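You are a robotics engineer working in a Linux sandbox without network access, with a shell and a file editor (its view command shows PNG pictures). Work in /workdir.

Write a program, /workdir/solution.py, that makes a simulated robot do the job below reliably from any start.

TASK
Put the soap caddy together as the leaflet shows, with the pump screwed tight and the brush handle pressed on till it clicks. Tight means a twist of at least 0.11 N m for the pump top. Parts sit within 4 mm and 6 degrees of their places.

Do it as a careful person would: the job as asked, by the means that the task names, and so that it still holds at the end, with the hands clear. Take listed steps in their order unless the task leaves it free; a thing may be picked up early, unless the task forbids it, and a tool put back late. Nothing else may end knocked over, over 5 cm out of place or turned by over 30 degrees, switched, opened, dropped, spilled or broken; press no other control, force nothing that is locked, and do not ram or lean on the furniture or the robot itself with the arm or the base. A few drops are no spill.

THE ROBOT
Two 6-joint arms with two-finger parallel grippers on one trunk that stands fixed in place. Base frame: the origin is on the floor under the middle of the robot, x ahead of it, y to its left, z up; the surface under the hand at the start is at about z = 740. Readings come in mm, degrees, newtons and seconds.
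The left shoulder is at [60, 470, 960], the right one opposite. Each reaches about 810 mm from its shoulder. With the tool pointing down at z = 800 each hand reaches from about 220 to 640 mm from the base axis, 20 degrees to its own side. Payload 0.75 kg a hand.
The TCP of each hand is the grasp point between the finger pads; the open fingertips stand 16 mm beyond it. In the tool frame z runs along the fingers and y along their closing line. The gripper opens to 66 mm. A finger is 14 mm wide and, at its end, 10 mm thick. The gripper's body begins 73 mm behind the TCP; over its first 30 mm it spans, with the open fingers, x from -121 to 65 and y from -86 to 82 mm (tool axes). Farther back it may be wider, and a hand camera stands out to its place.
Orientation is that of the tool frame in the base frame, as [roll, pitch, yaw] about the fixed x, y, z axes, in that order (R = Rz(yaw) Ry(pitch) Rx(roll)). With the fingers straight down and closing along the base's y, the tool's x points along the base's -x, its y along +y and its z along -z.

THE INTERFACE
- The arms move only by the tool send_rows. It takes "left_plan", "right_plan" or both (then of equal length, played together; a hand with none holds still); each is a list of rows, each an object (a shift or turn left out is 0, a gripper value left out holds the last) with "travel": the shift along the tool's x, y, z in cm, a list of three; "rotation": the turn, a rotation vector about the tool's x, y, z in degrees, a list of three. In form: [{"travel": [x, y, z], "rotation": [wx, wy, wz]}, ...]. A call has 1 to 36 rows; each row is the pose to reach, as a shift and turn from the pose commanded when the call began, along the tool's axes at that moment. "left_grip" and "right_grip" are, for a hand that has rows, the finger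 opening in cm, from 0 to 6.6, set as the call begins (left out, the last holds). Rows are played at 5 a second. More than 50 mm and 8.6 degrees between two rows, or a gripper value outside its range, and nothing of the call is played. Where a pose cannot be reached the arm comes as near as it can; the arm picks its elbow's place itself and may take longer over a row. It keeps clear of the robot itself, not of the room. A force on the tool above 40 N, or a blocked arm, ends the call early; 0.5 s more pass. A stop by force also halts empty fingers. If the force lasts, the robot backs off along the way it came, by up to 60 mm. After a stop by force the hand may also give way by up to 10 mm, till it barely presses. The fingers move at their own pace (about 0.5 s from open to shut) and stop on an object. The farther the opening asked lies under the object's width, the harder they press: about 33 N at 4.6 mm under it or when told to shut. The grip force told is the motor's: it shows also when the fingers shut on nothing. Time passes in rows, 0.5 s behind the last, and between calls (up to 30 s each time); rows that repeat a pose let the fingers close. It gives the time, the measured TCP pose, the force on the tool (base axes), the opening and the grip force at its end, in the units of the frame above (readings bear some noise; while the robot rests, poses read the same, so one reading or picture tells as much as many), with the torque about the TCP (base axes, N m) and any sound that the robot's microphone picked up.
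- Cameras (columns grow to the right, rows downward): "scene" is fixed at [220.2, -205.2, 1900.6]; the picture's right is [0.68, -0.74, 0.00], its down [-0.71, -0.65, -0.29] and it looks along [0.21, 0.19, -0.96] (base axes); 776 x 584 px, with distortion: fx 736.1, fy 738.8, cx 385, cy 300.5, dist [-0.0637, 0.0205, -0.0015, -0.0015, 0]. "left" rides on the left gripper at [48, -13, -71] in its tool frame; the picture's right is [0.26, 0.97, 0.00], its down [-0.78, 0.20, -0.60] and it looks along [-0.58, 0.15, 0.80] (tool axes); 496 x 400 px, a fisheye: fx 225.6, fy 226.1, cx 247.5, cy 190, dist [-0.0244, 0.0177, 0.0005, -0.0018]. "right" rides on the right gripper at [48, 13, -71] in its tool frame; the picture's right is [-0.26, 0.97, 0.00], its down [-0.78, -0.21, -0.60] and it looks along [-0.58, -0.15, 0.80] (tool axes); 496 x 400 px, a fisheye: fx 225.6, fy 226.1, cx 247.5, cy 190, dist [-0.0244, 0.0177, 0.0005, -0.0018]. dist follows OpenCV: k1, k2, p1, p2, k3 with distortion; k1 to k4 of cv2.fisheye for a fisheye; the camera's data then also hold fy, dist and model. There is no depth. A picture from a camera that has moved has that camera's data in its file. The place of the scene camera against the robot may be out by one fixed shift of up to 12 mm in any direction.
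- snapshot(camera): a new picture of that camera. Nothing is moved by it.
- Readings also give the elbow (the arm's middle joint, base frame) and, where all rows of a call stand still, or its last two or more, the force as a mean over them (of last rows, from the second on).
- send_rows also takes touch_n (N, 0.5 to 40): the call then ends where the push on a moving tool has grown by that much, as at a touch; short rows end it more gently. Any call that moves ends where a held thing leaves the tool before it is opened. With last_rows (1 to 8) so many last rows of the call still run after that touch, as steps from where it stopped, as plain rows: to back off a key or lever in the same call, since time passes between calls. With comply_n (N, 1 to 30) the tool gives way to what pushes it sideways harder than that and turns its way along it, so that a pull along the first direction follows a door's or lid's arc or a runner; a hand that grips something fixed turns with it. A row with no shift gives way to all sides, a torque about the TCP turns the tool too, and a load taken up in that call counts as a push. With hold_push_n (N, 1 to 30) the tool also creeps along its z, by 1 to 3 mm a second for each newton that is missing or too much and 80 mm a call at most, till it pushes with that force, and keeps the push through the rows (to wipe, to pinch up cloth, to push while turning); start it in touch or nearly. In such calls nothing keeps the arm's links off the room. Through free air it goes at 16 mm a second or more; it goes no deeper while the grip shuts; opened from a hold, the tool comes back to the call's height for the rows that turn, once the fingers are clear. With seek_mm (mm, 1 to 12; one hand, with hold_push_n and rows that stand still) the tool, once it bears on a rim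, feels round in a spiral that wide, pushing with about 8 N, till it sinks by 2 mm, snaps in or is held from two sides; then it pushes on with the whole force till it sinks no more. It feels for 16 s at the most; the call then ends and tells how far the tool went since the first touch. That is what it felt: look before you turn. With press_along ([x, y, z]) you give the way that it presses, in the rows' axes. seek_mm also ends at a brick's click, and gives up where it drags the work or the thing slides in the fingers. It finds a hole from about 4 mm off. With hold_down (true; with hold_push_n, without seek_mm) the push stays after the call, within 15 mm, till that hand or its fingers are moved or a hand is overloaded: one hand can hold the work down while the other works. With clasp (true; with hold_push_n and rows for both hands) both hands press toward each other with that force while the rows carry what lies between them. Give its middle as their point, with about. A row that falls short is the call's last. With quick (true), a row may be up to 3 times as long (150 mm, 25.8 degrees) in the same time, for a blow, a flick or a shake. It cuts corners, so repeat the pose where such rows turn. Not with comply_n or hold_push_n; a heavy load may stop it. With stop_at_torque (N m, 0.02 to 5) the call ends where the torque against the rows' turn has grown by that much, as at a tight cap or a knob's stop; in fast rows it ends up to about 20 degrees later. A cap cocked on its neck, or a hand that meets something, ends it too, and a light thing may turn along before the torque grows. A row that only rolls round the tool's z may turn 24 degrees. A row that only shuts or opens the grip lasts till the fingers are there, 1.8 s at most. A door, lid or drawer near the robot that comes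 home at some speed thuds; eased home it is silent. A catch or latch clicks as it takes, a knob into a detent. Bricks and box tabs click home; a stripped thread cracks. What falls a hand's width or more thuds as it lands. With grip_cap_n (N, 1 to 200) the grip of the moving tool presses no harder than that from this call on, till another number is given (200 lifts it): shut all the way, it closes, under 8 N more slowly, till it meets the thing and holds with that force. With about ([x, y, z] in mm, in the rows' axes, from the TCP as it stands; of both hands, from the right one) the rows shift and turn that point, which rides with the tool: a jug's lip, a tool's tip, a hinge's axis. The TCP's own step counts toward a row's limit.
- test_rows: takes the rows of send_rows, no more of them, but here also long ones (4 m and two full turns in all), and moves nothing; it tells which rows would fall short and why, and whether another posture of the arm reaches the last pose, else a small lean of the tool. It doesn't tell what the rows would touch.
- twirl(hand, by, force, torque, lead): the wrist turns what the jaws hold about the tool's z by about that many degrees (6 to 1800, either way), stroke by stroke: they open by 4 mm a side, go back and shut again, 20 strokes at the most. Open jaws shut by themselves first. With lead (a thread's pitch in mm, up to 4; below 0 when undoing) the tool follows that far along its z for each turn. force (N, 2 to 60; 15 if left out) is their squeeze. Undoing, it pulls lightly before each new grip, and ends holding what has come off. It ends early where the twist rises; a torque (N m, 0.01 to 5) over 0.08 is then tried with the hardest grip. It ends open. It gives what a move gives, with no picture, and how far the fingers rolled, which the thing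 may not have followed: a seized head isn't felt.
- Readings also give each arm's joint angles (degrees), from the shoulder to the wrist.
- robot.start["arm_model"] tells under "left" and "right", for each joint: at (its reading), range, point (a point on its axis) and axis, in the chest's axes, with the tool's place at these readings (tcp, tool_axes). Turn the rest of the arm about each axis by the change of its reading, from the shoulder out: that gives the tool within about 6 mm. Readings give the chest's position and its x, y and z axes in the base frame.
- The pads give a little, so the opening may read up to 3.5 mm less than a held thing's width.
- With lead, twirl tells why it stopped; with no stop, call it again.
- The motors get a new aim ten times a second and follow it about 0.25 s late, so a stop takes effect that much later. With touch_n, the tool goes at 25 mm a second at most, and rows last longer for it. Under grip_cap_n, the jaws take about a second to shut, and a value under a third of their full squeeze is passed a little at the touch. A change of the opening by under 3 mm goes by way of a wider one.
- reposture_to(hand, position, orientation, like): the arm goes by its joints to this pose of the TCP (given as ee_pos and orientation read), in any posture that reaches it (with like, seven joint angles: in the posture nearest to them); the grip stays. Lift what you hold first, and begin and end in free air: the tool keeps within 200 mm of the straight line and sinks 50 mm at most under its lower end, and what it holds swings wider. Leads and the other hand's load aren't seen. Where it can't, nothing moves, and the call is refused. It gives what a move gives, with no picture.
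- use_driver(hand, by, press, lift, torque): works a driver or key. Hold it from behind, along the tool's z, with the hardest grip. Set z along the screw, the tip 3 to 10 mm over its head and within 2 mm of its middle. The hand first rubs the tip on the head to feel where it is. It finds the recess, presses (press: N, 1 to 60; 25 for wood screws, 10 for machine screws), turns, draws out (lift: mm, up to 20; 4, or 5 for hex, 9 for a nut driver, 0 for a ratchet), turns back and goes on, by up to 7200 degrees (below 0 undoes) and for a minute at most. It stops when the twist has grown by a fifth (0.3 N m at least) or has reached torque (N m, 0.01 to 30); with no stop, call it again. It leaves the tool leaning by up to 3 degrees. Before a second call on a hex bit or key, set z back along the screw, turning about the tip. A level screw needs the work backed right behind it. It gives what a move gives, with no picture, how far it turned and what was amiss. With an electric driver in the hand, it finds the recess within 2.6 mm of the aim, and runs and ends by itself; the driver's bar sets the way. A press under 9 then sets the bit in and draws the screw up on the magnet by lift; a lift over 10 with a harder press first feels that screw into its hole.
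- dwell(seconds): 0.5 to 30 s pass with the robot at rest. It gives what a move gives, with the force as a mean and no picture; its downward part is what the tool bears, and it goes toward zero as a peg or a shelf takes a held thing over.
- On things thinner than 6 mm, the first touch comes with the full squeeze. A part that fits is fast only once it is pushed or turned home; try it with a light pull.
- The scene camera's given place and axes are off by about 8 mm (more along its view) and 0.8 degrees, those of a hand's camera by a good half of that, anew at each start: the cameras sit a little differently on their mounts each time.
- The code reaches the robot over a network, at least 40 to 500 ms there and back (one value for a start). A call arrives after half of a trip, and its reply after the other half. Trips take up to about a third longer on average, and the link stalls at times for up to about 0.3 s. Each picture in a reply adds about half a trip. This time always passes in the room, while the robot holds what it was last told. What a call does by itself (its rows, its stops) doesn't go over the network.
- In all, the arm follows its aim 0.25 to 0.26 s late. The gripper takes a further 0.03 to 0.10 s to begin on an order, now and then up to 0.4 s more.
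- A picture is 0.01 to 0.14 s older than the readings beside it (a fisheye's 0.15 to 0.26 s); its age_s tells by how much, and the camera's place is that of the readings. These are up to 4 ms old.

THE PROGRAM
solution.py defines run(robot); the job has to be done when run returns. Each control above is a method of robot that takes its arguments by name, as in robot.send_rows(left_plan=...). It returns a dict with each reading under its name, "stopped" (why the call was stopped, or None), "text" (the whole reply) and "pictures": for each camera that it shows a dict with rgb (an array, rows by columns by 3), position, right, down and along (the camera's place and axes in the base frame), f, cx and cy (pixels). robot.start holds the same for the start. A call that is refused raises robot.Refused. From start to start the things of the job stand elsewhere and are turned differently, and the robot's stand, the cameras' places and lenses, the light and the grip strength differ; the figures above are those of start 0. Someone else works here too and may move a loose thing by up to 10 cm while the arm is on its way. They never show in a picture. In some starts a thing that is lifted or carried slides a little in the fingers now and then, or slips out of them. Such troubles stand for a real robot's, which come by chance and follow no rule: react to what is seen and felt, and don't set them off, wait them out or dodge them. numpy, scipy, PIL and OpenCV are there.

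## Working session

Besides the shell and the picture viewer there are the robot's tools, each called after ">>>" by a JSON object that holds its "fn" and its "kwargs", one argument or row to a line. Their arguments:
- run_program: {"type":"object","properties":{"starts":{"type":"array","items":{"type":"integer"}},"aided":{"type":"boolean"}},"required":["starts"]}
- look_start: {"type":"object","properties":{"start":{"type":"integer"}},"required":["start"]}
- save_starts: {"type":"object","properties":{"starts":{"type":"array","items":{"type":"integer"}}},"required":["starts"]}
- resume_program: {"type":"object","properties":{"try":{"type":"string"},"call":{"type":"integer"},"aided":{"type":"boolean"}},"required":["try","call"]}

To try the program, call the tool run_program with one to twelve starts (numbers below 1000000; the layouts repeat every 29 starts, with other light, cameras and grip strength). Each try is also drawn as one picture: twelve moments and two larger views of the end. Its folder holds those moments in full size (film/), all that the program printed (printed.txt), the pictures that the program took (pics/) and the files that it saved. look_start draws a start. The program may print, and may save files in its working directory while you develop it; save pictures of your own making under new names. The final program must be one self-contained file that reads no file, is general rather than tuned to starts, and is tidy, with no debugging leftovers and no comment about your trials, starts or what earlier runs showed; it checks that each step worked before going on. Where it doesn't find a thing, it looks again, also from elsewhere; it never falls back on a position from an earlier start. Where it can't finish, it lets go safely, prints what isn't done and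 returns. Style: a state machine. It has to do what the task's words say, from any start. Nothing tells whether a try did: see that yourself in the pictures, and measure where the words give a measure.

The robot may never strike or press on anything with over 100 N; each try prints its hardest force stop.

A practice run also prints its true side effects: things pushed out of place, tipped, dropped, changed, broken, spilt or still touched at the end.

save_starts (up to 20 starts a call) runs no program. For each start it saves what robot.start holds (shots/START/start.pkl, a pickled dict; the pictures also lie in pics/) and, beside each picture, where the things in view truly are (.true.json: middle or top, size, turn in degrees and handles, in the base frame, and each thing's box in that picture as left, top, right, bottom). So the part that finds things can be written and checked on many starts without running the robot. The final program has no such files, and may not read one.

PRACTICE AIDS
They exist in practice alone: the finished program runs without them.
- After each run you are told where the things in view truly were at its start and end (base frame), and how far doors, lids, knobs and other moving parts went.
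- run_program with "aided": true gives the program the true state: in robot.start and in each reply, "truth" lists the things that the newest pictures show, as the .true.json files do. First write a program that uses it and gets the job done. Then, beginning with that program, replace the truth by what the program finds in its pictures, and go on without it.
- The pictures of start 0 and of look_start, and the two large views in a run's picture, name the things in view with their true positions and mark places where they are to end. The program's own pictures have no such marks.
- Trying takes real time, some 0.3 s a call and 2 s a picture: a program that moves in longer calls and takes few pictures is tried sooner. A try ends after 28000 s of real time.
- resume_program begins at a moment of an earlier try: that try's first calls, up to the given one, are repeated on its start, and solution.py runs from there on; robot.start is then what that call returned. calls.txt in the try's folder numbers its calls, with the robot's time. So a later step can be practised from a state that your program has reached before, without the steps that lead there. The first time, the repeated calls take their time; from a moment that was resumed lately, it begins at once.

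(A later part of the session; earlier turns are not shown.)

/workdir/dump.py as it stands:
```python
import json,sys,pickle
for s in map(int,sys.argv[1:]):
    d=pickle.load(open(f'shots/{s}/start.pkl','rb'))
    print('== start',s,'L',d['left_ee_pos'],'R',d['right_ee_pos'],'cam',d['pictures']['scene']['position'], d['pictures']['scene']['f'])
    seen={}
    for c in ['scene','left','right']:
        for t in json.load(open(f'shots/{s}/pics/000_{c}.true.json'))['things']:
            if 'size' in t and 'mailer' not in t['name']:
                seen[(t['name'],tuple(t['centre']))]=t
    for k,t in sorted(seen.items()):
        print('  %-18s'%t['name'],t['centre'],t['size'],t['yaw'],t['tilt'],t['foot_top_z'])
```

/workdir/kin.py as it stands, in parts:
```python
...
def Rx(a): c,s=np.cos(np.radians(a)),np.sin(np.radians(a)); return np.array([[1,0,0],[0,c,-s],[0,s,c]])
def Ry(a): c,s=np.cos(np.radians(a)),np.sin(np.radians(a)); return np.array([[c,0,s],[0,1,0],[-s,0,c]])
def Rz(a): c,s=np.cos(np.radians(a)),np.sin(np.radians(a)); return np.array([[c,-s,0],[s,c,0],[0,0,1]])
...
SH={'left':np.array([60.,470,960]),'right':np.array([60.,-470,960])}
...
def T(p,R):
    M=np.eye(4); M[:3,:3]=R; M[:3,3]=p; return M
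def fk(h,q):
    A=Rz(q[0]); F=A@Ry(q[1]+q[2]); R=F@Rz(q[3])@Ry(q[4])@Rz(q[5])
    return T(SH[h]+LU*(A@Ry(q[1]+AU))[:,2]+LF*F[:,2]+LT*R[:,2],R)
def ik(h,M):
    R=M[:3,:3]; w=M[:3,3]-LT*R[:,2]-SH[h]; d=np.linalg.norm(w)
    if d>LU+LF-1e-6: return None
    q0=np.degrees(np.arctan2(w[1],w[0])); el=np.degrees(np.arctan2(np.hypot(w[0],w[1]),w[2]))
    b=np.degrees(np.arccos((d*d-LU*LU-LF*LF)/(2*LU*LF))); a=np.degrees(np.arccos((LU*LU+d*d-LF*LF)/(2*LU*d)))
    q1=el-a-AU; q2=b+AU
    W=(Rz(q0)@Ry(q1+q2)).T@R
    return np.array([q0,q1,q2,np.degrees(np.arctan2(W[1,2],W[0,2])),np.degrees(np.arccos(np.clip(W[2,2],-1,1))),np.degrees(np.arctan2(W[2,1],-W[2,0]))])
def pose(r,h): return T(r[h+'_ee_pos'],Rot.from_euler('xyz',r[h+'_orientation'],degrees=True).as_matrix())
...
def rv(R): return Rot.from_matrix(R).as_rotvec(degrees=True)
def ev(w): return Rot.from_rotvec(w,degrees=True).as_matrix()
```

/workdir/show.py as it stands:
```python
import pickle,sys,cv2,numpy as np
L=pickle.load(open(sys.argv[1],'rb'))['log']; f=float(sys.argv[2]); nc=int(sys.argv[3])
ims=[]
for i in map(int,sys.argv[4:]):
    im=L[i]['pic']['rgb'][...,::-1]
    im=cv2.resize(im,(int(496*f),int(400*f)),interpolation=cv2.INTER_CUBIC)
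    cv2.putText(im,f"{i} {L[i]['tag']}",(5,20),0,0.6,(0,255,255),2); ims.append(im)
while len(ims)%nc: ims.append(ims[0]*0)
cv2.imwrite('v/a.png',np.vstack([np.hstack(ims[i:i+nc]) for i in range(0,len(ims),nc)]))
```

```bash
cd /workdir
cat > geo.py <<'E'
from kin import *
import cv2
from scipy.spatial import ConvexHull
def apply(M,P): return P@M[:3,:3].T+M[:3,3]
def inv(M): return T(-M[:3,:3].T@M[:3,3],M[:3,:3].T)
def unit(v): return v/(np.linalg.norm(v,axis=-1,keepdims=True)+1e-12)
I4=np.eye(4)
def project(cam,P):
    x,y,z=P[...,0],P[...,1],P[...,2]; k=cam['dist']
    if cam['model']=='fisheye':
        r=np.hypot(x,y)+1e-9; t=np.arctan2(r,z); t2=t*t
        s=t*(1+t2*(k[0]+t2*(k[1]+t2*(k[2]+t2*k[3]))))/r; u,v=x*s,y*s
    else:
        x,y=x/z,y/z; r2=x*x+y*y; s=1+r2*(k[0]+r2*(k[1]+r2*k[4]))
        u,v=x*s+2*k[2]*x*y+k[3]*(r2+2*x*x),y*s+k[2]*(r2+2*y*y)+2*k[3]*x*y
    return np.stack([cam['f']*u+cam['cx'],cam['fy']*v+cam['cy']],-1)
def unproject(cam,uv):
    uv=np.asarray(uv,float); a=(uv-[cam['cx'],cam['cy']])/[cam['f'],cam['fy']]; b=a.copy()
    for _ in range(10):
        if cam['model']=='fisheye':
            t=np.linalg.norm(b,axis=-1,keepdims=True)+1e-9; d=np.concatenate([b*np.sin(t)/t,np.cos(t)],-1)
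        else: d=unit(np.concatenate([b,np.ones_like(b[...,:1])],-1))
        b=b+(uv-project(cam,d))/[cam['f'],cam['fy']]
    return d
def campose(p): return T(p['position'],Rot.from_matrix(np.array([p['right'],p['down'],p['along']]).T).as_matrix())
E
cat > t.py <<'E'
import pickle,cv2,numpy as np
L=pickle.load(open('runs/005_start0/log.pkl','rb'))['log']
def crop(i,x0,y0,w,h,f):
    im=L[i]['pic']['rgb'][y0:y0+h,x0:x0+w,::-1].astype(np.float32)
    im=(im-np.percentile(im,2))/(np.percentile(im,99.8)-np.percentile(im,2))*255
    return cv2.resize(np.clip(im,0,255).astype(np.uint8),None,fx=f,fy=f,interpolation=cv2.INTER_CUBIC)
a=crop(13,135,0,200,165,3.5); b=crop(10,150,0,200,165,3.5)
c=crop(11,230,60,200,165,3.5); d=crop(21,160,25,200,165,3.5)
cv2.imwrite('v/a.png',np.vstack([np.hstack([a,b]),np.hstack([c,d])]))
E
python3 t.py
```

```text
(no output)
```

View /workdir/v/a.png

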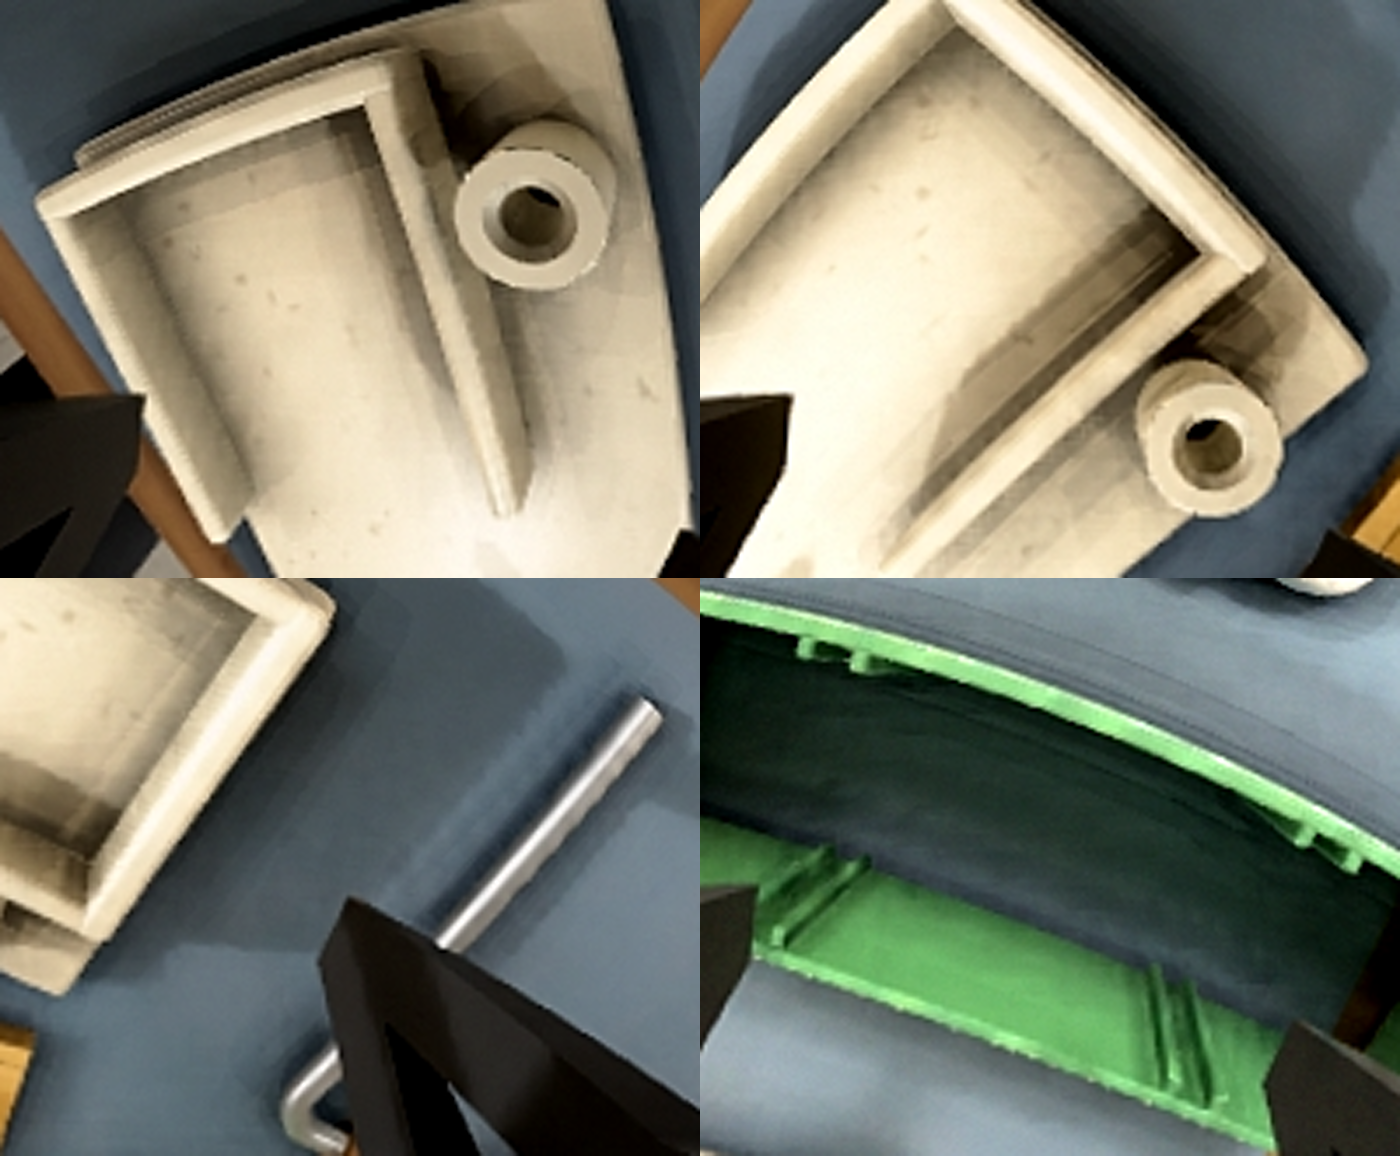

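```bash
cd /workdir && cat > mdl.py <<'E'
# modelling tool: parametric wireframes fitted to pictures (dev only)
from geo import *
import itertools
class Shape:
    def __init__(s): s.pl=[]; s.P=[]; s.Tn=[]; s.tag=[]; s.rings=[]
    def solid(s,V):
        e=ConvexHull(np.array(V,float)).equations; _,i=np.unique(np.round(e,4),axis=0,return_index=True); s.pl.append(e[i]); return s
    def line(s,a,b,n,tag=''):
        a,b=np.array(a,float),np.array(b,float); f=(np.arange(n)+.5)/n
        s.P+=list(a+f[:,None]*(b-a)); s.Tn+=[unit(b-a)]*n; s.tag+=[tag]*n
    def circle(s,r,z,M=I4,n=24,tag=''):
        a=np.arange(n)*2*np.pi/n
        s.P+=list(apply(M,np.c_[r*np.cos(a),r*np.sin(a),z+0*a])); s.Tn+=list(np.c_[-np.sin(a),np.cos(a),0*a]@M[:3,:3].T); s.tag+=[tag]*n
    def box(s,lo,hi,n=(8,4,3),tag='',edges=True,M=I4):
        V=np.array(list(itertools.product(*zip(lo,hi))),float); s.solid(apply(M,V))
        if edges:
            for i in range(8):
                for k,bit in enumerate((4,2,1)):
                    if not i&bit and n[k]: s.line(apply(M,V[i]),apply(M,V[i|bit]),n[k],tag)
    def cone(s,r0,z0,r1,z1,M=I4,n=4,tag=''):
        a=np.arange(16)*np.pi/8
        s.solid(apply(M,np.r_[np.c_[r0*np.cos(a),r0*np.sin(a),z0+0*a],np.c_[r1*np.cos(a),r1*np.sin(a),z1+0*a]]))
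        for f in (np.arange(n)+.5)/n: s.rings.append((M,r0+f*(r1-r0),z0+f*(z1-z0),(r1-r0)/(z1-z0),tag))
    def samples(s,C):
        P=list(s.P); Tn=list(s.Tn); tag=list(s.tag)
        for M,r,z,k,t in s.rings:
            c=apply(inv(M),C); rho=np.hypot(c[0],c[1]); cs=(r-k*(z-c[2]))/rho
            for sg in (-1,1):
                ph=np.arctan2(c[1],c[0])+sg*np.arccos(np.clip(cs,-1,1))
                P.append(apply(M,np.array([r*np.cos(ph),r*np.sin(ph),z]))); Tn.append(M[:3,:3]@unit(np.array([k*np.cos(ph),k*np.sin(ph),1]))); tag.append(t if abs(cs)<.98 else 'X')
        return np.array(P),np.array(Tn),np.array(tag)
def hidden(planes,C,P,tol=.25):
    D=P-C; out=np.zeros(len(P),bool)
    for e in planes:
        num=-(e[:,:3]@C+e[:,3]+tol); den=D@e[:,:3].T
        with np.errstate(divide='ignore',invalid='ignore'): t=num/den
        t0=np.where(den<0,t,0).max(1); t1=np.where(den>=0,t,1).min(1)
        out|=np.maximum(t0,0)<np.minimum(t1,1)
    return out
def xplanes(pl,M):
    I=inv(M); return [e@I for e in pl]
def profile(img,uv,nrm,R,step=.5):
    d=np.arange(-R-2,R+2.01,step); t=np.c_[-nrm[:,1],nrm[:,0]]; acc=0
    for o in (-1,0,1):
        g=(uv[:,None]+d[None,:,None]*nrm[:,None]+o*t[:,None]).astype(np.float32)
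        acc=acc+cv2.remap(img,g[...,0],g[...,1],cv2.INTER_LINEAR,borderMode=cv2.BORDER_REPLICATE)/3
    g=np.linalg.norm(acc[:,3:]-acc[:,:-3],axis=2); return (d[3:]+d[:-3])/2,g
def match(img,uv,nrm,R,sig):
    d,g=profile(img,uv,nrm,R); pk=(g[:,1:-1]>g[:,:-2])&(g[:,1:-1]>=g[:,2:])
    off=d[1:-1]+.25*(g[:,:-2]-g[:,2:])/(g[:,:-2]-2*g[:,1:-1]+g[:,2:]-1e-6)
    st=g[:,1:-1]**2/(g[:,1:-1]**2+25**2)
    sc=np.where(pk,st*np.exp(-.5*(np.clip(off,-99,99)/sig)**2),0); i=sc.argmax(1); r=np.arange(len(i))
    return off[r,i],sc[r,i]
def normals(cam,Ci,P,Tn):
    uv=project(cam,apply(Ci,P)); t=unit(project(cam,apply(Ci,P+.1*Tn))-uv); return uv,np.c_[-t[:,1],t[:,0]]
def draw(pic,items,C,f=2,crop=None,mask=None):
    im=cv2.resize(pic['rgb'][...,::-1],None,fx=f,fy=f,interpolation=cv2.INTER_CUBIC); Ci=inv(C)
    pl=sum([xplanes(s.pl,M) for s,M in items],[])
    for s,M in items:
        P,Tn,tag=s.samples(apply(inv(M),C[:3,3])); P=apply(M,P); Tn=Tn@M[:3,:3].T
        k=~hidden(pl,C[:3,3],P)&(tag!='X')&(apply(Ci,P)[:,2]>5); uv,n=normals(pic,Ci,P[k],Tn[k])
        for u,m in zip((uv+.5)*f-.5,n):
            t=np.array([m[1],-m[0]])*2; cv2.line(im,tuple(np.round((u-t)*16).astype(int)),tuple(np.round((u+t)*16).astype(int)),(255,0,255),1,cv2.LINE_AA,4)
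    return im
E
cat > parts0.py <<'E'
from mdl import *
DIM=dict(
 dish=dict(pt=6,x0=-113,x1=113,y0=-52,y1=52,cy=-15,ix=101.5,iy=30.5,ox=107,oy=36,wz=24,ch=2.5,cz=20,gap=30,sx=79,sy=36,sr=11,sz=36,hr=5.5,hz=34,cr=7),
 grid=dict(a=100,b=29,h=8,rail=23,pitch=17,gap=2.2,sh=8),
 frame=dict(a=100,b=29,h=60,ia=97,ib=26,sx=40,sw=3.2,rw=5.7,ry=22.5,rz=58),
 part=dict(t=2.5,w=25.5,h=74),
 stand=dict(a=70,b=30,t=8,px=45,pr=10,pz=82,hr=5,s1=-50,s2=-5,bw=9,bz=24,bb=28),
 bottle=dict(r=24.5,z1=80,r2=12,z2=93,nr=11.5,h=110,hr=9),
 head=dict(r=24,z0=18,z1=30,sr=5,h=42,br=21),
 handle=dict(r0=13,r1=12,r2=12,r3=13,r4=17,r5=19.5,r6=20,r7=18.5,r8=14,r9=7),
 rail=dict(x=79,r=5,gr=9,gx=56,z=135,bend=12,z0=0),
 pump=dict(tr=3,cr=15,c0=55,c1=75,sr=5,h0=88,h1=102,hr=11,ny=-36,nw=4,n0=94,n1=102,z0=0,ir=12),
)
def dish(pt,x0,x1,y0,y1,cy,ix,iy,ox,oy,wz,ch,cz,gap,sx,sy,sr,sz,hr,hz,cr):
    s=Shape(); s.box((x0,y0,0),(x1,y1,pt),(24,12,0),'plate')
    for a in (-1,1):
        s.solid([(a*x,cy+b*oy,z) for x,z in ((ox,pt),(ix,pt),(ix,cz),(ix+ch,wz),(ox,wz)) for b in (-1,1)])
        s.line((a*ox,cy-oy,wz),(a*ox,cy+oy,wz),8,'wo'); s.line((a*ix,cy-iy,cz),(a*ix,cy+iy,cz),8,'wi')
        for b in (-1,1):
            s.solid([(a*x,cy+b*y,z) for y,z in ((oy,pt),(iy,pt),(iy,cz),(iy+ch,wz),(oy,wz)) for x in (gap,ox)])
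            s.line((a*gap,cy+b*oy,wz),(a*ox,cy+b*oy,wz),8,'wo'); s.line((a*gap,cy+b*iy,cz),(a*ix,cy+b*iy,cz),8,'wi')
            s.line((a*gap,cy+b*oy,pt),(a*gap,cy+b*oy,wz),3,'we'); s.line((a*gap,cy+b*iy,pt),(a*gap,cy+b*iy,cz),3,'we')
            s.line((a*gap,cy+b*oy,wz),(a*gap,cy+b*(iy+ch),wz),2,'we')
        M=T([a*sx,sy,0],np.eye(3)); s.cone(sr,pt,sr,sz,M,4,'so'); s.circle(sr,sz,M,20,'so'); s.circle(cr,sz,M,16,'cs')
    return s
def grid(a,b,h,rail,pitch,gap,sh):
    s=Shape(); s.box((-a,-b,0),(a,b,h),(24,8,0),'o')
    for i in range(11):
        for g in (-gap,gap): s.line(((i-5)*pitch+g,-rail+3,sh),((i-5)*pitch+g,rail-3,sh),3,'slot')
    return s
def frame(a,b,h,ia,ib,sx,sw,rw,ry,rz):
    s=Shape()
    for u in (-1,1):
        s.box((-a,u*ib,0),(a,u*b,h),edges=False); s.box((u*ia,-b,0),(u*a,b,h),edges=False)
        for z in (0,h):
            s.line((-a,u*b,z),(a,u*b,z),20,'o'); s.line((u*a,-b,z),(u*a,b,z),8,'o'); s.line((-ia,u*ib,z),(ia,u*ib,z),20,'i'); s.line((u*ia,-ib,z),(u*ia,ib,z),8,'i')
        for v in (-1,1):
            s.line((u*a,v*b,0),(u*a,v*b,h),6,'o')
            for w in (-1,1):
                s.box((u*sx+w*sw,v*ry,0),(u*sx+w*rw,v*ib,rz),(1,1,0),'rib')
    return s
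def part(t,w,h):
    s=Shape(); s.box((-t,-w,0),(t,w,h),(1,8,8),'o'); return s
def stand(a,b,t,px,pr,pz,hr,s1,s2,bw,bz,bb):
    s=Shape(); s.box((-a,-b,0),(a,b,t),(14,8,0),'o'); M=T([px,0,0],np.eye(3))
    s.cone(pr,t,pr,pz,M,8,'post'); s.circle(pr,pz,M,16,'post'); s.circle(hr,pz,M,12,'hole')
    for x in (s1,s2):
        s.box((x-2.5,-25.5,8),(x+2.5,25.5,82),(1,8,8),'part'); s.box((x-bw,-bb,t),(x+bw,bb,bz),(2,6,2),'blk')
    return s
def bottle(r,z1,r2,z2,nr,h,hr):
    s=Shape(); s.cone(r,0,r,z1,n=12,tag='b'); s.circle(r,0,tag='bot'); s.circle(r,z1,tag='sh'); s.cone(r,z1,r2,z2,n=3,tag='c'); s.cone(nr,z2,nr,h,tag='n'); s.circle(nr,h,tag='top'); s.circle(hr,h,tag='hole'); return s
def head(r,z0,z1,sr,h,br):
    s=Shape(); s.cone(br,0,br,z0,n=2,tag='X'); s.cone(r,z0,r,z1,n=3,tag='d'); s.circle(r,z0,tag='d0'); s.circle(r,z1,n=32,tag='d1'); s.cone(sr,z1,sr,h,tag='s'); s.circle(sr,h,n=12,tag='st'); return s
HZ=[0,8,16,23,30,36,42,48,53,55]
def handle(**k):
    s=Shape(); r=[k[f'r{i}'] for i in range(10)]
    for i in range(9): s.cone(r[i],HZ[i],r[i+1],HZ[i+1],n=3,tag='h')
    for i in range(10): s.circle(r[i],HZ[i],tag='h' if i==0 else 'X')
    return s
def rail(x,r,gr,gx,z,bend,z0):
    s=Shape()
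    for u in (-1,1):
        M=T([u*x,0,0],np.eye(3)); s.cone(r,z0,r,z-bend,M,14,'leg'); s.circle(r,z0,M,8,'tip')
    M=T([0,0,z],Ry(90)); s.cone(gr,-gx,gr,gx,M,14,'g'); s.circle(gr,gx,M,12,'ge'); s.circle(gr,-gx,M,12,'ge'); s.cone(r,gx,r,x-bend,M,2,'bar'); s.cone(r,bend-x,r,-gx,M,2,'bar'); return s
def pump(tr,cr,c0,c1,sr,h0,h1,hr,ny,nw,n0,n1,z0,ir):
    s=Shape(); s.cone(tr,z0,tr,c0,n=10,tag='t'); s.circle(tr,z0,n=8,tag='t'); s.cone(cr,c0,cr,c1,n=5,tag='c'); s.circle(cr,c0,tag='c0'); s.circle(cr,c1,tag='c1')
    s.cone(sr,c1,sr,h0,n=3,tag='s'); s.cone(hr,h0,hr,h1,n=3,tag='h'); s.circle(hr,h0,tag='h0'); s.circle(hr,h1,tag='h1'); s.box((-nw,ny,n0),(nw,0,n1),(2,6,2),'n'); return s
def make(n,**k): return globals()[n](**{**DIM[n],**k})
E
cat > t.py <<'E'
from parts0 import *
import pickle,sys
L=pickle.load(open('runs/005_start0/log.pkl','rb'))['log']
for i in (7,17,18,19,20,21,24): print(i,[ (t['centre'],t['yaw']) for t in L[i]['truth'] if 'frame' in t['name']])
W=dict(dish=T([365,6,740],Rz(-100)),grid=T([488,7,740],Rz(-88)),frame=T([552,287,740],Rz(-94)),stand=T([598,-204,740],Rz(-106)),bottle=T([339,-223,740],Rz(0)),head=T([456,-175,740],Rz(0)),handle=T([609,-85,740],Rz(0)))
W['rail']=T([406,262,747],Rz(-100)@Rx(-88))@T([0,0,-72],np.eye(3))
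ims=[draw(L[i]['pic'],[(make(n),M) for n,M in W.items()],campose(L[i]['pic']),1.5) for i in (8,10,22,49)]
cv2.imwrite('v/a.png',np.vstack([np.hstack(ims[:2]),np.hstack(ims[2:])]))
E
python3 t.py
```

```text
7 [([549.0, 246.0, 770.0], -95.0)]
17 [([552.0, 287.0, 770.0], -94.0)]
18 [([552.0, 287.0, 770.0], -94.0)]
19 [([552.0, 287.0, 770.0], -94.0)]
20 [([552.0, 287.0, 770.0], -94.0)]
21 [([552.0, 287.0, 770.0], -94.0)]
24 [([552.0, 287.0, 770.0], -94.0)]
```

View /workdir/v/a.png

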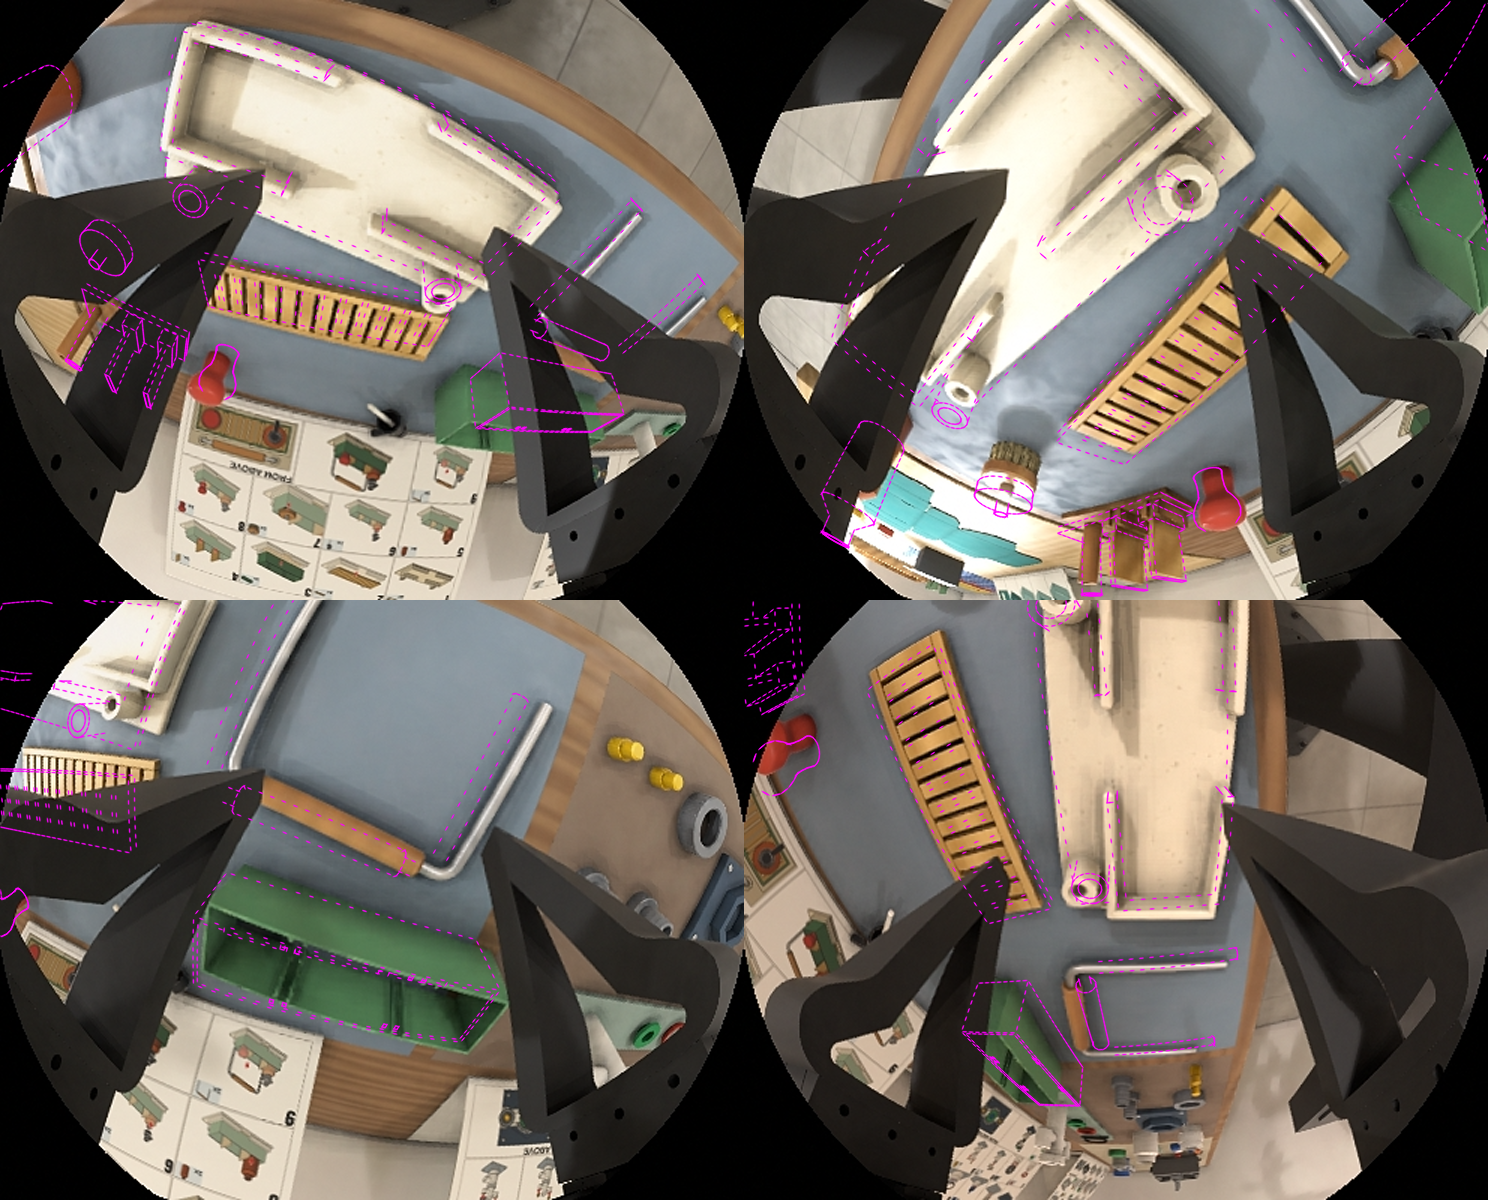

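```bash
cd /workdir && cat > ba.py <<'E'
from parts0 import *
import pickle,sys,os,copy
from scipy.optimize import least_squares
np.set_printoptions(precision=2,suppress=True,linewidth=200)
L=pickle.load(open('runs/005_start0/log.pkl','rb'))['log']
IDX=[i for i,l in enumerate(L) if l['cam']!='scene' and not l['tag'].startswith('grip')]
MASK={}
for h in SH:
    mx=np.percentile([L[i]['pic']['rgb'].max(2) for i in IDX if L[i]['cam']==h],80,axis=0)
    m=cv2.morphologyEx((mx<85).astype(np.uint8),cv2.MORPH_OPEN,np.ones((3,3))); m[[0,-1]]=1; m[:,[0,-1]]=1
    MASK[h]=cv2.dilate(m,np.ones((7,7)))>0
def W0():
    W=dict(dish=T([365,6,740],Rz(-100)),grid=T([488,7,740],Rz(-88)),frame=T([552,287,740],Rz(-94)),frame0=T([549,246,740],Rz(-95)),stand=T([598,-204,740],Rz(-106)),bottle=T([339,-223,740],Rz(0)),head=T([456,-175,740],Rz(0)),handle=T([609,-85,740],Rz(0)))
    W['rail']=T([406,262,747],Rz(-100)@Rx(-88.3))@T([0,0,-72],np.eye(3))
    return W
def names(i,W):
    moved=[t for t in L[i]['truth'] if 'frame' in t['name']]
    f='frame' if (moved and moved[0]['centre'][1]>270) or i>=17 else 'frame0'
    return [n for n in W if not n.startswith('frame') or n==f]
def corr(i,C,W,S,R,sig,cam=None):
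    pic=L[i]['pic']; cam=cam or pic; img=pic['rgb'].astype(np.float32); Ci=inv(C); ns=names(i,W)
    pl=sum([xplanes(S[n.rstrip('0')].pl,W[n]) for n in ns],[]); out=[]
    for n in ns:
        P,Tn,tag=S[n.rstrip('0')].samples(apply(inv(W[n]),C[:3,3])); P=apply(W[n],P); Tn=Tn@W[n][:3,:3].T
        uv,nr=normals(cam,Ci,P,Tn); q=np.round(uv).astype(int)
        k=(tag!='X')&(q[:,0]>0)&(q[:,0]<496)&(q[:,1]>0)&(q[:,1]<400)&(apply(Ci,P)[:,2]>5)
        k[k]=~MASK[L[i]['cam']][q[k,1],q[k,0]]
        if not k.any(): continue
        k[k]=~hidden(pl,C[:3,3],P[k])
        if not k.any(): continue
        off,sc=match(img,uv[k],nr[k],R,sig)
        out.append(dict(n=n,idx=np.nonzero(k)[0],P=P[k],uv=uv[k]+off[:,None]*nr[k],nr=nr[k],w=sc,off=off,tag=tag[k]))
    return out
def fitcam(i,C,W,S,sched,cam=None):
    pic=cam or L[i]['pic']
    for R,sig in sched:
        cs=corr(i,C,W,S,R,sig,cam); P,uv,nr,w=[np.concatenate([c[k] for c in cs]) for k in ('P','uv','nr','w')]
        f=lambda x:((project(pic,apply(inv(C@T(x[:3],ev(x[3:]))),P))-uv)*nr).sum(1)*np.sqrt(w)
        x=least_squares(lambda x:np.r_[f(x),x*[.2,.2,.2,.5,.5,.5]],np.zeros(6),loss='cauchy',f_scale=sig/2,max_nfev=6).x; C=C@T(x[:3],ev(x[3:]))
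    return C,w.mean()
if __name__=='__main__':
    W=W0(); S={n:make(n) for n in DIM}; Cs={}; rng=np.random.default_rng(0); E={h:I4 for h in SH}
    for i in IDX:
        C0=campose(L[i]['pic']); best=None; h=L[i]['cam']
        for k in range(4):
            C=C0@(E[h] if k else I4)
            if k>1: C=C@T(rng.normal(0,3,3),ev(rng.normal(0,1.2,3)))
            r=fitcam(i,C,W,S,[(16,10),(14,7),(10,5),(8,3),(5,2),(4,1.5)])
            if best is None or r[1]>best[1]: best=r
        Cs[i]=best[0]; E[h]=inv(C0)@best[0]
        print(i,round(best[1],2),best[0][:3,3]-C0[:3,3],rv(best[0][:3,:3]@C0[:3,:3].T),flush=True)
    pickle.dump((Cs,W,DIM),open('ba0.pkl','wb'))
E
time python3 ba.py
```

```text
7 0.55 [10.05  1.88  7.47] [-3.4   4.24 -1.02]
8 0.62 [8.24 6.52 1.01] [-2.86  2.94  1.39]
9 0.4 [ -4.8    3.81 -13.87] [-3.34 -3.31 -0.16]
10 0.48 [ 1.34  4.07 -2.73] [-3.59  1.82  0.45]
11 0.41 [-2.67  4.49 -0.82] [-2.39 -2.68  1.2 ]
12 0.7 [ 3.58 -2.53  4.91] [-3.77  0.91  3.7 ]
13 0.46 [  1.26  -1.32 -11.52] [-6.91  5.24  1.35]
14 0.41 [ 9.86  1.85 -2.89] [-1.7   1.08 -0.34]
15 0.36 [-11.12  -3.26 -13.92] [-1.03 -9.35  2.72]
16 0.62 [ 8.12  1.82 -0.31] [-5.32  2.56  0.32]
17 0.66 [8.47 9.68 2.81] [-5.26  0.55 -0.33]
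18 0.6 [10.12  8.3   3.71] [-4.98  1.32  1.73]
19 0.41 [ 17.9  -13.77  16.52] [1.14 5.11 2.68]
20 0.43 [ 0.2  12.73  3.97] [-5.58 -2.52  0.58]
21 0.64 [10.42 10.18  2.22] [-6.11  0.96  1.27]
22 0.67 [6.77 8.16 0.72] [-5.86  0.38  1.66]
23 0.57 [ 9.07 15.25  4.37] [-5.81  2.05  0.41]
24 0.51 [ 9.3   9.42 -1.1 ] [-5.82 -0.29  2.07]
25 0.5 [10.08  8.24 -1.51] [-3.12 -0.13  0.23]
26 0.57 [-0.13 -6.16 14.19] [0.77 0.7  1.02]
27 0.62 [ 7.25 -5.72 16.9 ] [-0.58  2.15  3.81]
28 0.67 [12.44 -9.58 25.88] [-2.06 -1.51 -1.39]
37 0.35 [-0.23  1.03 -2.79] [-0.28  0.33  0.91]
38 0.66 [-1.34 -1.12 -5.49] [-1.17 -0.5   4.14]
39 0.66 [-1.07 -0.52 -5.28] [ 0.31 -2.69  3.3 ]
40 0.67 [ 1.18 -0.12 -4.13] [-0.46 -3.24  2.67]
41 0.62 [-2.21 -0.82 -5.2 ] [ 0.85 -0.65  3.94]
42 0.67 [-1.21 -0.32 -5.82] [ 0.18 -2.47  3.66]
43 0.64 [-0.6   1.17 -4.21] [ 0.83 -3.02  2.87]
44 0.65 [ 1.16  0.6  -4.  ] [-0.34 -0.88  3.93]
45 0.57 [ 2.35  0.31 -4.4 ] [-1.87  0.09  3.57]
46 0.64 [ 1.62  1.73 -2.57] [-1.3  -2.22  3.56]
47 0.57 [ 2.64 -0.99 -4.78] [-1.55 -0.69  3.77]
48 0.52 [ 1.77 -0.24 -6.42] [-2.7  -1.19  3.54]
49 0.65 [-2.21 -0.68 -7.22] [-0.26 -1.83  4.13]
50 0.65 [-1.63  1.4  -5.82] [-0.5  -2.94  3.42]
real	1m6.919s
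user	1m6.345s
sys	0m0.240s
```

```bash
cd /workdir && cat > ba2.py <<'E'
from ba import *
Cs,W,_=pickle.load(open('ba0.pkl','rb')); S={n:make(n) for n in DIM}
good={'left':[8,12,16,17,18,21,22,23,7],'right':[38,39,40,41,42,43,44,46,49,50]}
CAM={'left':T([48.2,-12.8,-70.0],ev([-31.2,-23.95,72.45])),'right':T([47.9,12.9,-70.6],ev([-25.7,-33.37,100.8]))}
def pred(x,i):
    h=L[i]['cam']; q=ik(h,pose(L[i]['state'],h)); return fk(h,q+x[:6])@CAM[h]@T(x[6:9],ev(x[9:12]))
for h in SH:
    def res(x): 
        o=[]
        for i in good[h]:
            C=pred(x,i); o+=[(C[:3,3]-Cs[i][:3,3])/2,rv(C[:3,:3]@Cs[i][:3,:3].T)/.6]
        return np.r_[np.concatenate(o),x/np.r_[[3]*6,[4]*3,[.5]*3]]
    s=least_squares(res,np.zeros(12),loss='soft_l1'); print(h,s.x,np.std(s.fun))
    rng=np.random.default_rng(0)
    for i in IDX:
        if L[i]['cam']!=h: continue
        C0=pred(s.x,i); best=fitcam(i,Cs[i],W,S,[(4,1.5)])
        for k in range(3):
            C=C0@T(rng.normal(0,2,3),ev(rng.normal(0,.7,3))) if k else C0
            r=fitcam(i,C,W,S,[(10,5),(8,3),(5,2),(4,1.5)])
            if r[1]>best[1] or (i in(26,27,28) and k==0): best=r
        Cs[i]=best[0]
        print(i,round(best[1],2),best[0][:3,3]-C0[:3,3],rv(best[0][:3,:3]@C0[:3,:3].T),flush=True)
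pickle.dump((Cs,W,DIM),open('ba1.pkl','wb'))
E
time python3 ba2.py
```

```text
left [ 2.04 -0.72  1.03 -5.39 -1.06  2.73  0.2   5.23  5.01 -0.04 -0.38 -0.17] 1.3152068737403217
7 0.66 [-4.72  1.46 -0.27] [-0.45 -0.34  0.22]
8 0.63 [-3.27  0.71 -2.63] [-0.07 -0.8   0.27]
9 0.66 [-7.02 -2.89  2.2 ] [ 0.24 -0.84  0.82]
10 0.67 [-4.03 -0.97 -0.13] [-0.07 -0.41  0.27]
11 0.61 [-2.65 -0.76 -1.16] [-0.07 -0.63  0.52]
12 0.7 [-4.44 -2.11  1.19] [-0.29 -0.37  0.7 ]
13 0.63 [-5.36 -1.36  0.48] [-0.29 -0.13  0.34]
14 0.67 [-2.27 -0.38  0.84] [-0.09 -0.14  0.2 ]
15 0.7 [ 0.22 -1.11  2.97] [0.08 0.23 0.08]
16 0.67 [-2.9  -0.9  -0.09] [-0.23 -0.21  0.45]
17 0.66 [ 0.43 -3.51 -1.63] [ 1.03  0.2  -0.22]
18 0.61 [1.87 0.53 0.81] [-0.31  0.29  0.21]
19 0.71 [-1.25 -1.58 -0.65] [-0.38 -0.13  0.35]
20 0.58 [ 1.53  2.65 -1.7 ] [-0.58  0.34 -0.05]
21 0.64 [ 2.01  1.94 -0.57] [-0.75  0.44  0.11]
22 0.67 [ 0.06  3.   -0.58] [-0.51 -0.37 -0.35]
23 0.7 [0.98 1.73 0.46] [ 0.2  -0.08 -0.55]
24 0.55 [ 1.7   0.39 -1.83] [-0.17 -0.08 -0.01]
25 0.61 [1.64 1.47 1.27] [-0.33  0.21  0.14]
26 0.74 [-4.62 -0.88  0.47] [-0.4  -0.58  0.43]
27 0.67 [-0.56 -3.18  2.65] [0.16 0.25 0.63]
28 0.7 [-3.17  8.12  4.23] [-0.46 -0.98  0.32]
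right [ 0.15 -0.1   0.51 -0.3  -0.93 -3.68  2.44 -2.25  1.91  0.   -0.45 -0.53] 0.5427821449796593
37 0.67 [-0.28  0.66  1.25] [-0.25  0.16 -0.12]
38 0.67 [-1.04 -0.22 -0.87] [-0.15 -0.24 -0.11]
39 0.66 [ 0.45 -0.73  0.12] [ 0.47 -0.04  0.07]
40 0.67 [ 1.64 -0.5   0.48] [0.41 0.03 0.14]
41 0.62 [-0.64 -1.2  -0.44] [ 0.21 -0.2  -0.09]
42 0.67 [-0.6  -0.75 -0.77] [ 0.29 -0.33 -0.03]
43 0.64 [-0.58 -0.06  0.21] [ 0.09 -0.29 -0.1 ]
44 0.65 [ 0.8  -1.07  0.87] [0.48 0.22 0.08]
45 0.57 [1.98 0.08 0.02] [-0.03  0.46 -0.4 ]
46 0.64 [0.64 0.93 2.13] [-0.25  0.1   0.08]
47 0.57 [ 1.77 -1.58 -0.01] [ 0.22  0.46 -0.07]
48 0.52 [ 0.99 -1.18 -1.98] [-0.4  -0.33 -0.13]
49 0.64 [-3.21 -0.84 -2.47] [-0.34 -0.78 -0.02]
50 0.65 [-1.99  0.82 -0.59] [-0.52 -0.42 -0.15]
real	0m33.559s
user	0m33.200s
sys	0m0.153s
```

```bash
cd /workdir && cat > ba3.py <<'E'
from ba import *
src=sys.argv[1]; dst=sys.argv[2]
D=pickle.load(open(src,'rb')); Cs,W,DM=D[:3]; K=D[3] if len(D)>3 else {h:np.zeros(5) for h in SH}
for n in DIM: DIM[n].update({k:v for k,v in DM[n].items() if k in DIM[n]})
exec(sys.argv[3] if len(sys.argv)>3 else '')
def cam(i,k=None):
    c=dict(L[i]['pic']); k=K[L[i]['cam']] if k is None else k
    c['f']*=1+k[0]/100; c['fy']*=1+k[0]/100; c['cx']+=k[1]; c['cy']+=k[2]; c['dist']=c['dist']+np.array([k[3],k[4],0,0])/100; return c
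FIX=dict(dish=['x0','x1','y0','y1','sz'],grid=['h'],frame=['a','h'],stand=['pz'],bottle=['h'],head=['h'],rail=['z0'],pump=['z0'])
for it,(R,sig) in enumerate([(6,3),(5,2),(4,1.5),(4,1.2),(3,1),(3,1)]):
    S={n:make(n) for n in DIM}; par={}; pri=[]
    def add(k,s): par[k]=len(pri); pri.extend(s)
    for i in IDX: add(('c',i),[20]*3+[10]*3)
    for n in W: add(('w',n),[.01,.01,.01,.01,.01,.01] if n=='dish' else [3,3,3,3,3,3] if n in('rail','pump') else [2,2,.01,.01,.01,1])
    for h in SH: add(('k',h),[1,2,2,1,.5])
    dS={}
    for n in DIM:
        for k in DIM[n]:
            if k not in FIX.get(n,[]): add(('d',n,k),[1.5]); dS[n,k]=make(n,**{k:DIM[n][k]+.05})
    H=np.diag(1/np.array(pri,float)**2); g=np.zeros(len(pri)); tot=[]
    for i in IDX:
        C=Cs[i]; c=cam(i); h=L[i]['cam']
        for o in corr(i,C,W,S,R,sig,c):
            n=o['n']; b=n.rstrip('0'); P=o['P']
            if np.median(np.linalg.norm(P-C[:3,3],axis=1))>420: continue
            f=lambda P,C=C,c=c:((project(c,apply(inv(C),P))-o['uv'])*o['nr']).sum(1)
            r=f(P); a=np.stack([(f(P+e*.01)-r)/.01 for e in np.eye(3)],1); cols=[]; J=[]
            J.append(-np.c_[a,np.radians(np.cross(P-C[:3,3],a))]); cols+=range(par['c',i],par['c',i]+6)
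            J.append(np.c_[a,np.radians(np.cross(P-W[n][:3,3],a))]); cols+=range(par['w',n],par['w',n]+6)
            J.append(np.stack([(f(P,C,cam(i,K[h]+e*.01))-r)/.01 for e in np.eye(5)],1)); cols+=range(par['k',h],par['k',h]+5)
            cl=apply(inv(W[n]),C[:3,3])
            for (m,k),s2 in dS.items():
                if m==b: J.append(((apply(W[n],s2.samples(cl)[0][o['idx']])-P)*a).sum(1)[:,None]/.05); cols.append(par['d',m,k])
            J=np.hstack(J); w=o['w']/(1+(r/(sig/2))**2)/.25
            H[np.ix_(cols,cols)]+=J.T@(J*w[:,None]); g[cols]+=J.T@(w*r); tot.append(o['w'])
    x=-np.linalg.solve(H,g); sd=np.sqrt(np.diag(np.linalg.inv(H)))
    for key,j in par.items():
        if key[0]=='c': C=Cs[key[1]]; Cs[key[1]]=T(C[:3,3]+x[j:j+3],ev(x[j+3:j+6])@C[:3,:3])
        if key[0]=='w': C=W[key[1]]; W[key[1]]=T(C[:3,3]+x[j:j+3],ev(x[j+3:j+6])@C[:3,:3])
        if key[0]=='k': K[key[1]]=K[key[1]]+x[j:j+5]
        if key[0]=='d': DIM[key[1]][key[2]]+=x[j]
    print(it,np.concatenate(tot).mean(),flush=True)
for n in DIM: print(n,' '.join(f"{k}={v:.1f}"+('?' if ('d',n,k) in par and sd[par['d',n,k]]>.35 else '') for k,v in DIM[n].items()))
for n in W: print(n,W[n][:3,3],Rot.from_matrix(W[n][:3,:3]).as_euler('xyz',degrees=True))
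print(K)
pickle.dump((Cs,W,DIM,K),open(dst,'wb'))
E
cat > bav.py <<'E'
from ba import *
D=pickle.load(open(sys.argv[1],'rb')); Cs,W,DM,K=D
for n in DIM: DIM[n].update({k:v for k,v in DM[n].items() if k in DIM[n]})
def cam(i):
    c=dict(L[i]['pic']); k=K[L[i]['cam']]
    c['f']*=1+k[0]/100; c['fy']*=1+k[0]/100; c['cx']+=k[1]; c['cy']+=k[2]; c['dist']=c['dist']+np.array([k[3],k[4],0,0])/100; return c
ims=[]; sz=int(sys.argv[2]); nc=int(sys.argv[3])
for a in sys.argv[4:]:
    i,n,x,y,z,w=a.split(','); i=int(i); w=int(w); f=sz/w
    im=draw(cam(i),[(make(m.rstrip('0')),W[m]) for m in names(i,W)],Cs[i],f)
    u=(project(cam(i),apply(inv(Cs[i])@W[n],np.array([x,y,z],float)))*f).astype(int)
    im=cv2.copyMakeBorder(im,sz,sz,sz,sz,0)[u[1]+sz//2:u[1]+sz//2+sz,u[0]+sz//2:u[0]+sz//2+sz]; ims.append(im)
while len(ims)%nc: ims.append(ims[0]*0)
cv2.imwrite('v/a.png',np.vstack([np.hstack(ims[i:i+nc]) for i in range(0,len(ims),nc)]))
E
time python3 ba3.py ba1.pkl ba2.pkl "W['pump']=T([624,100,757],Rz(30)@Ry(99))@T([0,0,-52],Rz(0))" && python3 bav.py ba2.pkl 480 3 13,dish,-70,0,20,200 11,dish,-70,0,20,200 21,frame,0,0,60,250 26,pump,0,0,60,160 40,bottle,0,0,70,150 43,head,0,0,20,110 46,stand,0,0,50,200 24,rail,-40,0,120,220 26,handle,0,0,30,80
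```

```text
0 0.7165075547058819
1 0.6872041482445603
2 0.6611559036788985
3 0.6365738527340739
4 0.6139361177083598
5 0.6168489835205806
dish pt=7.9 x0=-113.0 x1=113.0 y0=-52.0 y1=52.0 cy=-14.1 ix=102.7 iy=30.1 ox=108.0 oy=35.7 wz=26.4 ch=2.5? cz=25.2 gap=29.1 sx=80.1 sy=37.1 sr=10.5 sz=36.0 hr=5.5? hz=34.0? cr=6.2
grid a=100.1 b=28.8 h=8.0 rail=23.0? pitch=17.2 gap=2.1 sh=8.5
frame a=100.0 b=28.9 h=60.0 ia=97.5 ib=26.2 sx=40.4 sw=3.3 rw=5.2 ry=22.8 rz=58.7
part t=2.5? w=25.5? h=74.0?
stand a=70.2 b=30.0 t=7.5 px=46.3 pr=10.5 pz=82.0 hr=4.6 s1=-50.2 s2=-5.1 bw=9.8 bz=25.8 bb=27.9
bottle r=24.3 z1=82.7 r2=12.5? z2=93.5? nr=10.8 h=110.0 hr=8.6
head r=23.8 z0=20.8 z1=30.1 sr=4.6 h=42.0 br=21.0?
handle r0=13.5 r1=13.6 r2=12.9 r3=12.2 r4=15.4 r5=19.5 r6=19.7 r7=19.8 r8=15.7 r9=9.1?
rail x=80.1 r=3.7 gr=9.0 gx=56.1 z=135.4 bend=12.0? z0=0.0
pump tr=2.0 cr=15.0 c0=55.2 c1=75.6 sr=3.8 h0=89.3 h1=103.1 hr=10.8 ny=-35.1? nw=3.4 n0=96.2 n1=104.7 z0=0.0 ir=12.0?
dish [365.     6.   740.05] [   0.03    0.05 -100.  ]
grid [487.84   7.72 739.93] [  0.02   0.02 -87.65]
frame [551.73 288.55 739.99] [ -0.01   0.02 -93.79]
frame0 [548.89 247.69 740.  ] [  0.    -0.01 -94.53]
stand [ 598.69 -204.57  740.01] [  -0.01    0.01 -105.43]
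bottle [ 338.38 -223.97  740.01] [ 0.01 -0.01 -0.  ]
head [ 456.61 -175.62  739.99] [ 0.   -0.01  0.  ]
handle [609.64 -84.57 740.01] [ 0.   -0.01 -0.  ]
rail [333.53 275.9  745.89] [ -88.63   -0.09 -100.37]
pump [578.45  76.92 764.87] [-168.14   80.5  -139.98]
{'left': array([ 0.18,  0.17,  0.79, -0.06,  0.05]), 'right': array([ 0.52, -0.71,  1.34, -0.38,  0.12])}
real	0m53.306s
user	0m52.788s
sys	0m0.301s
```

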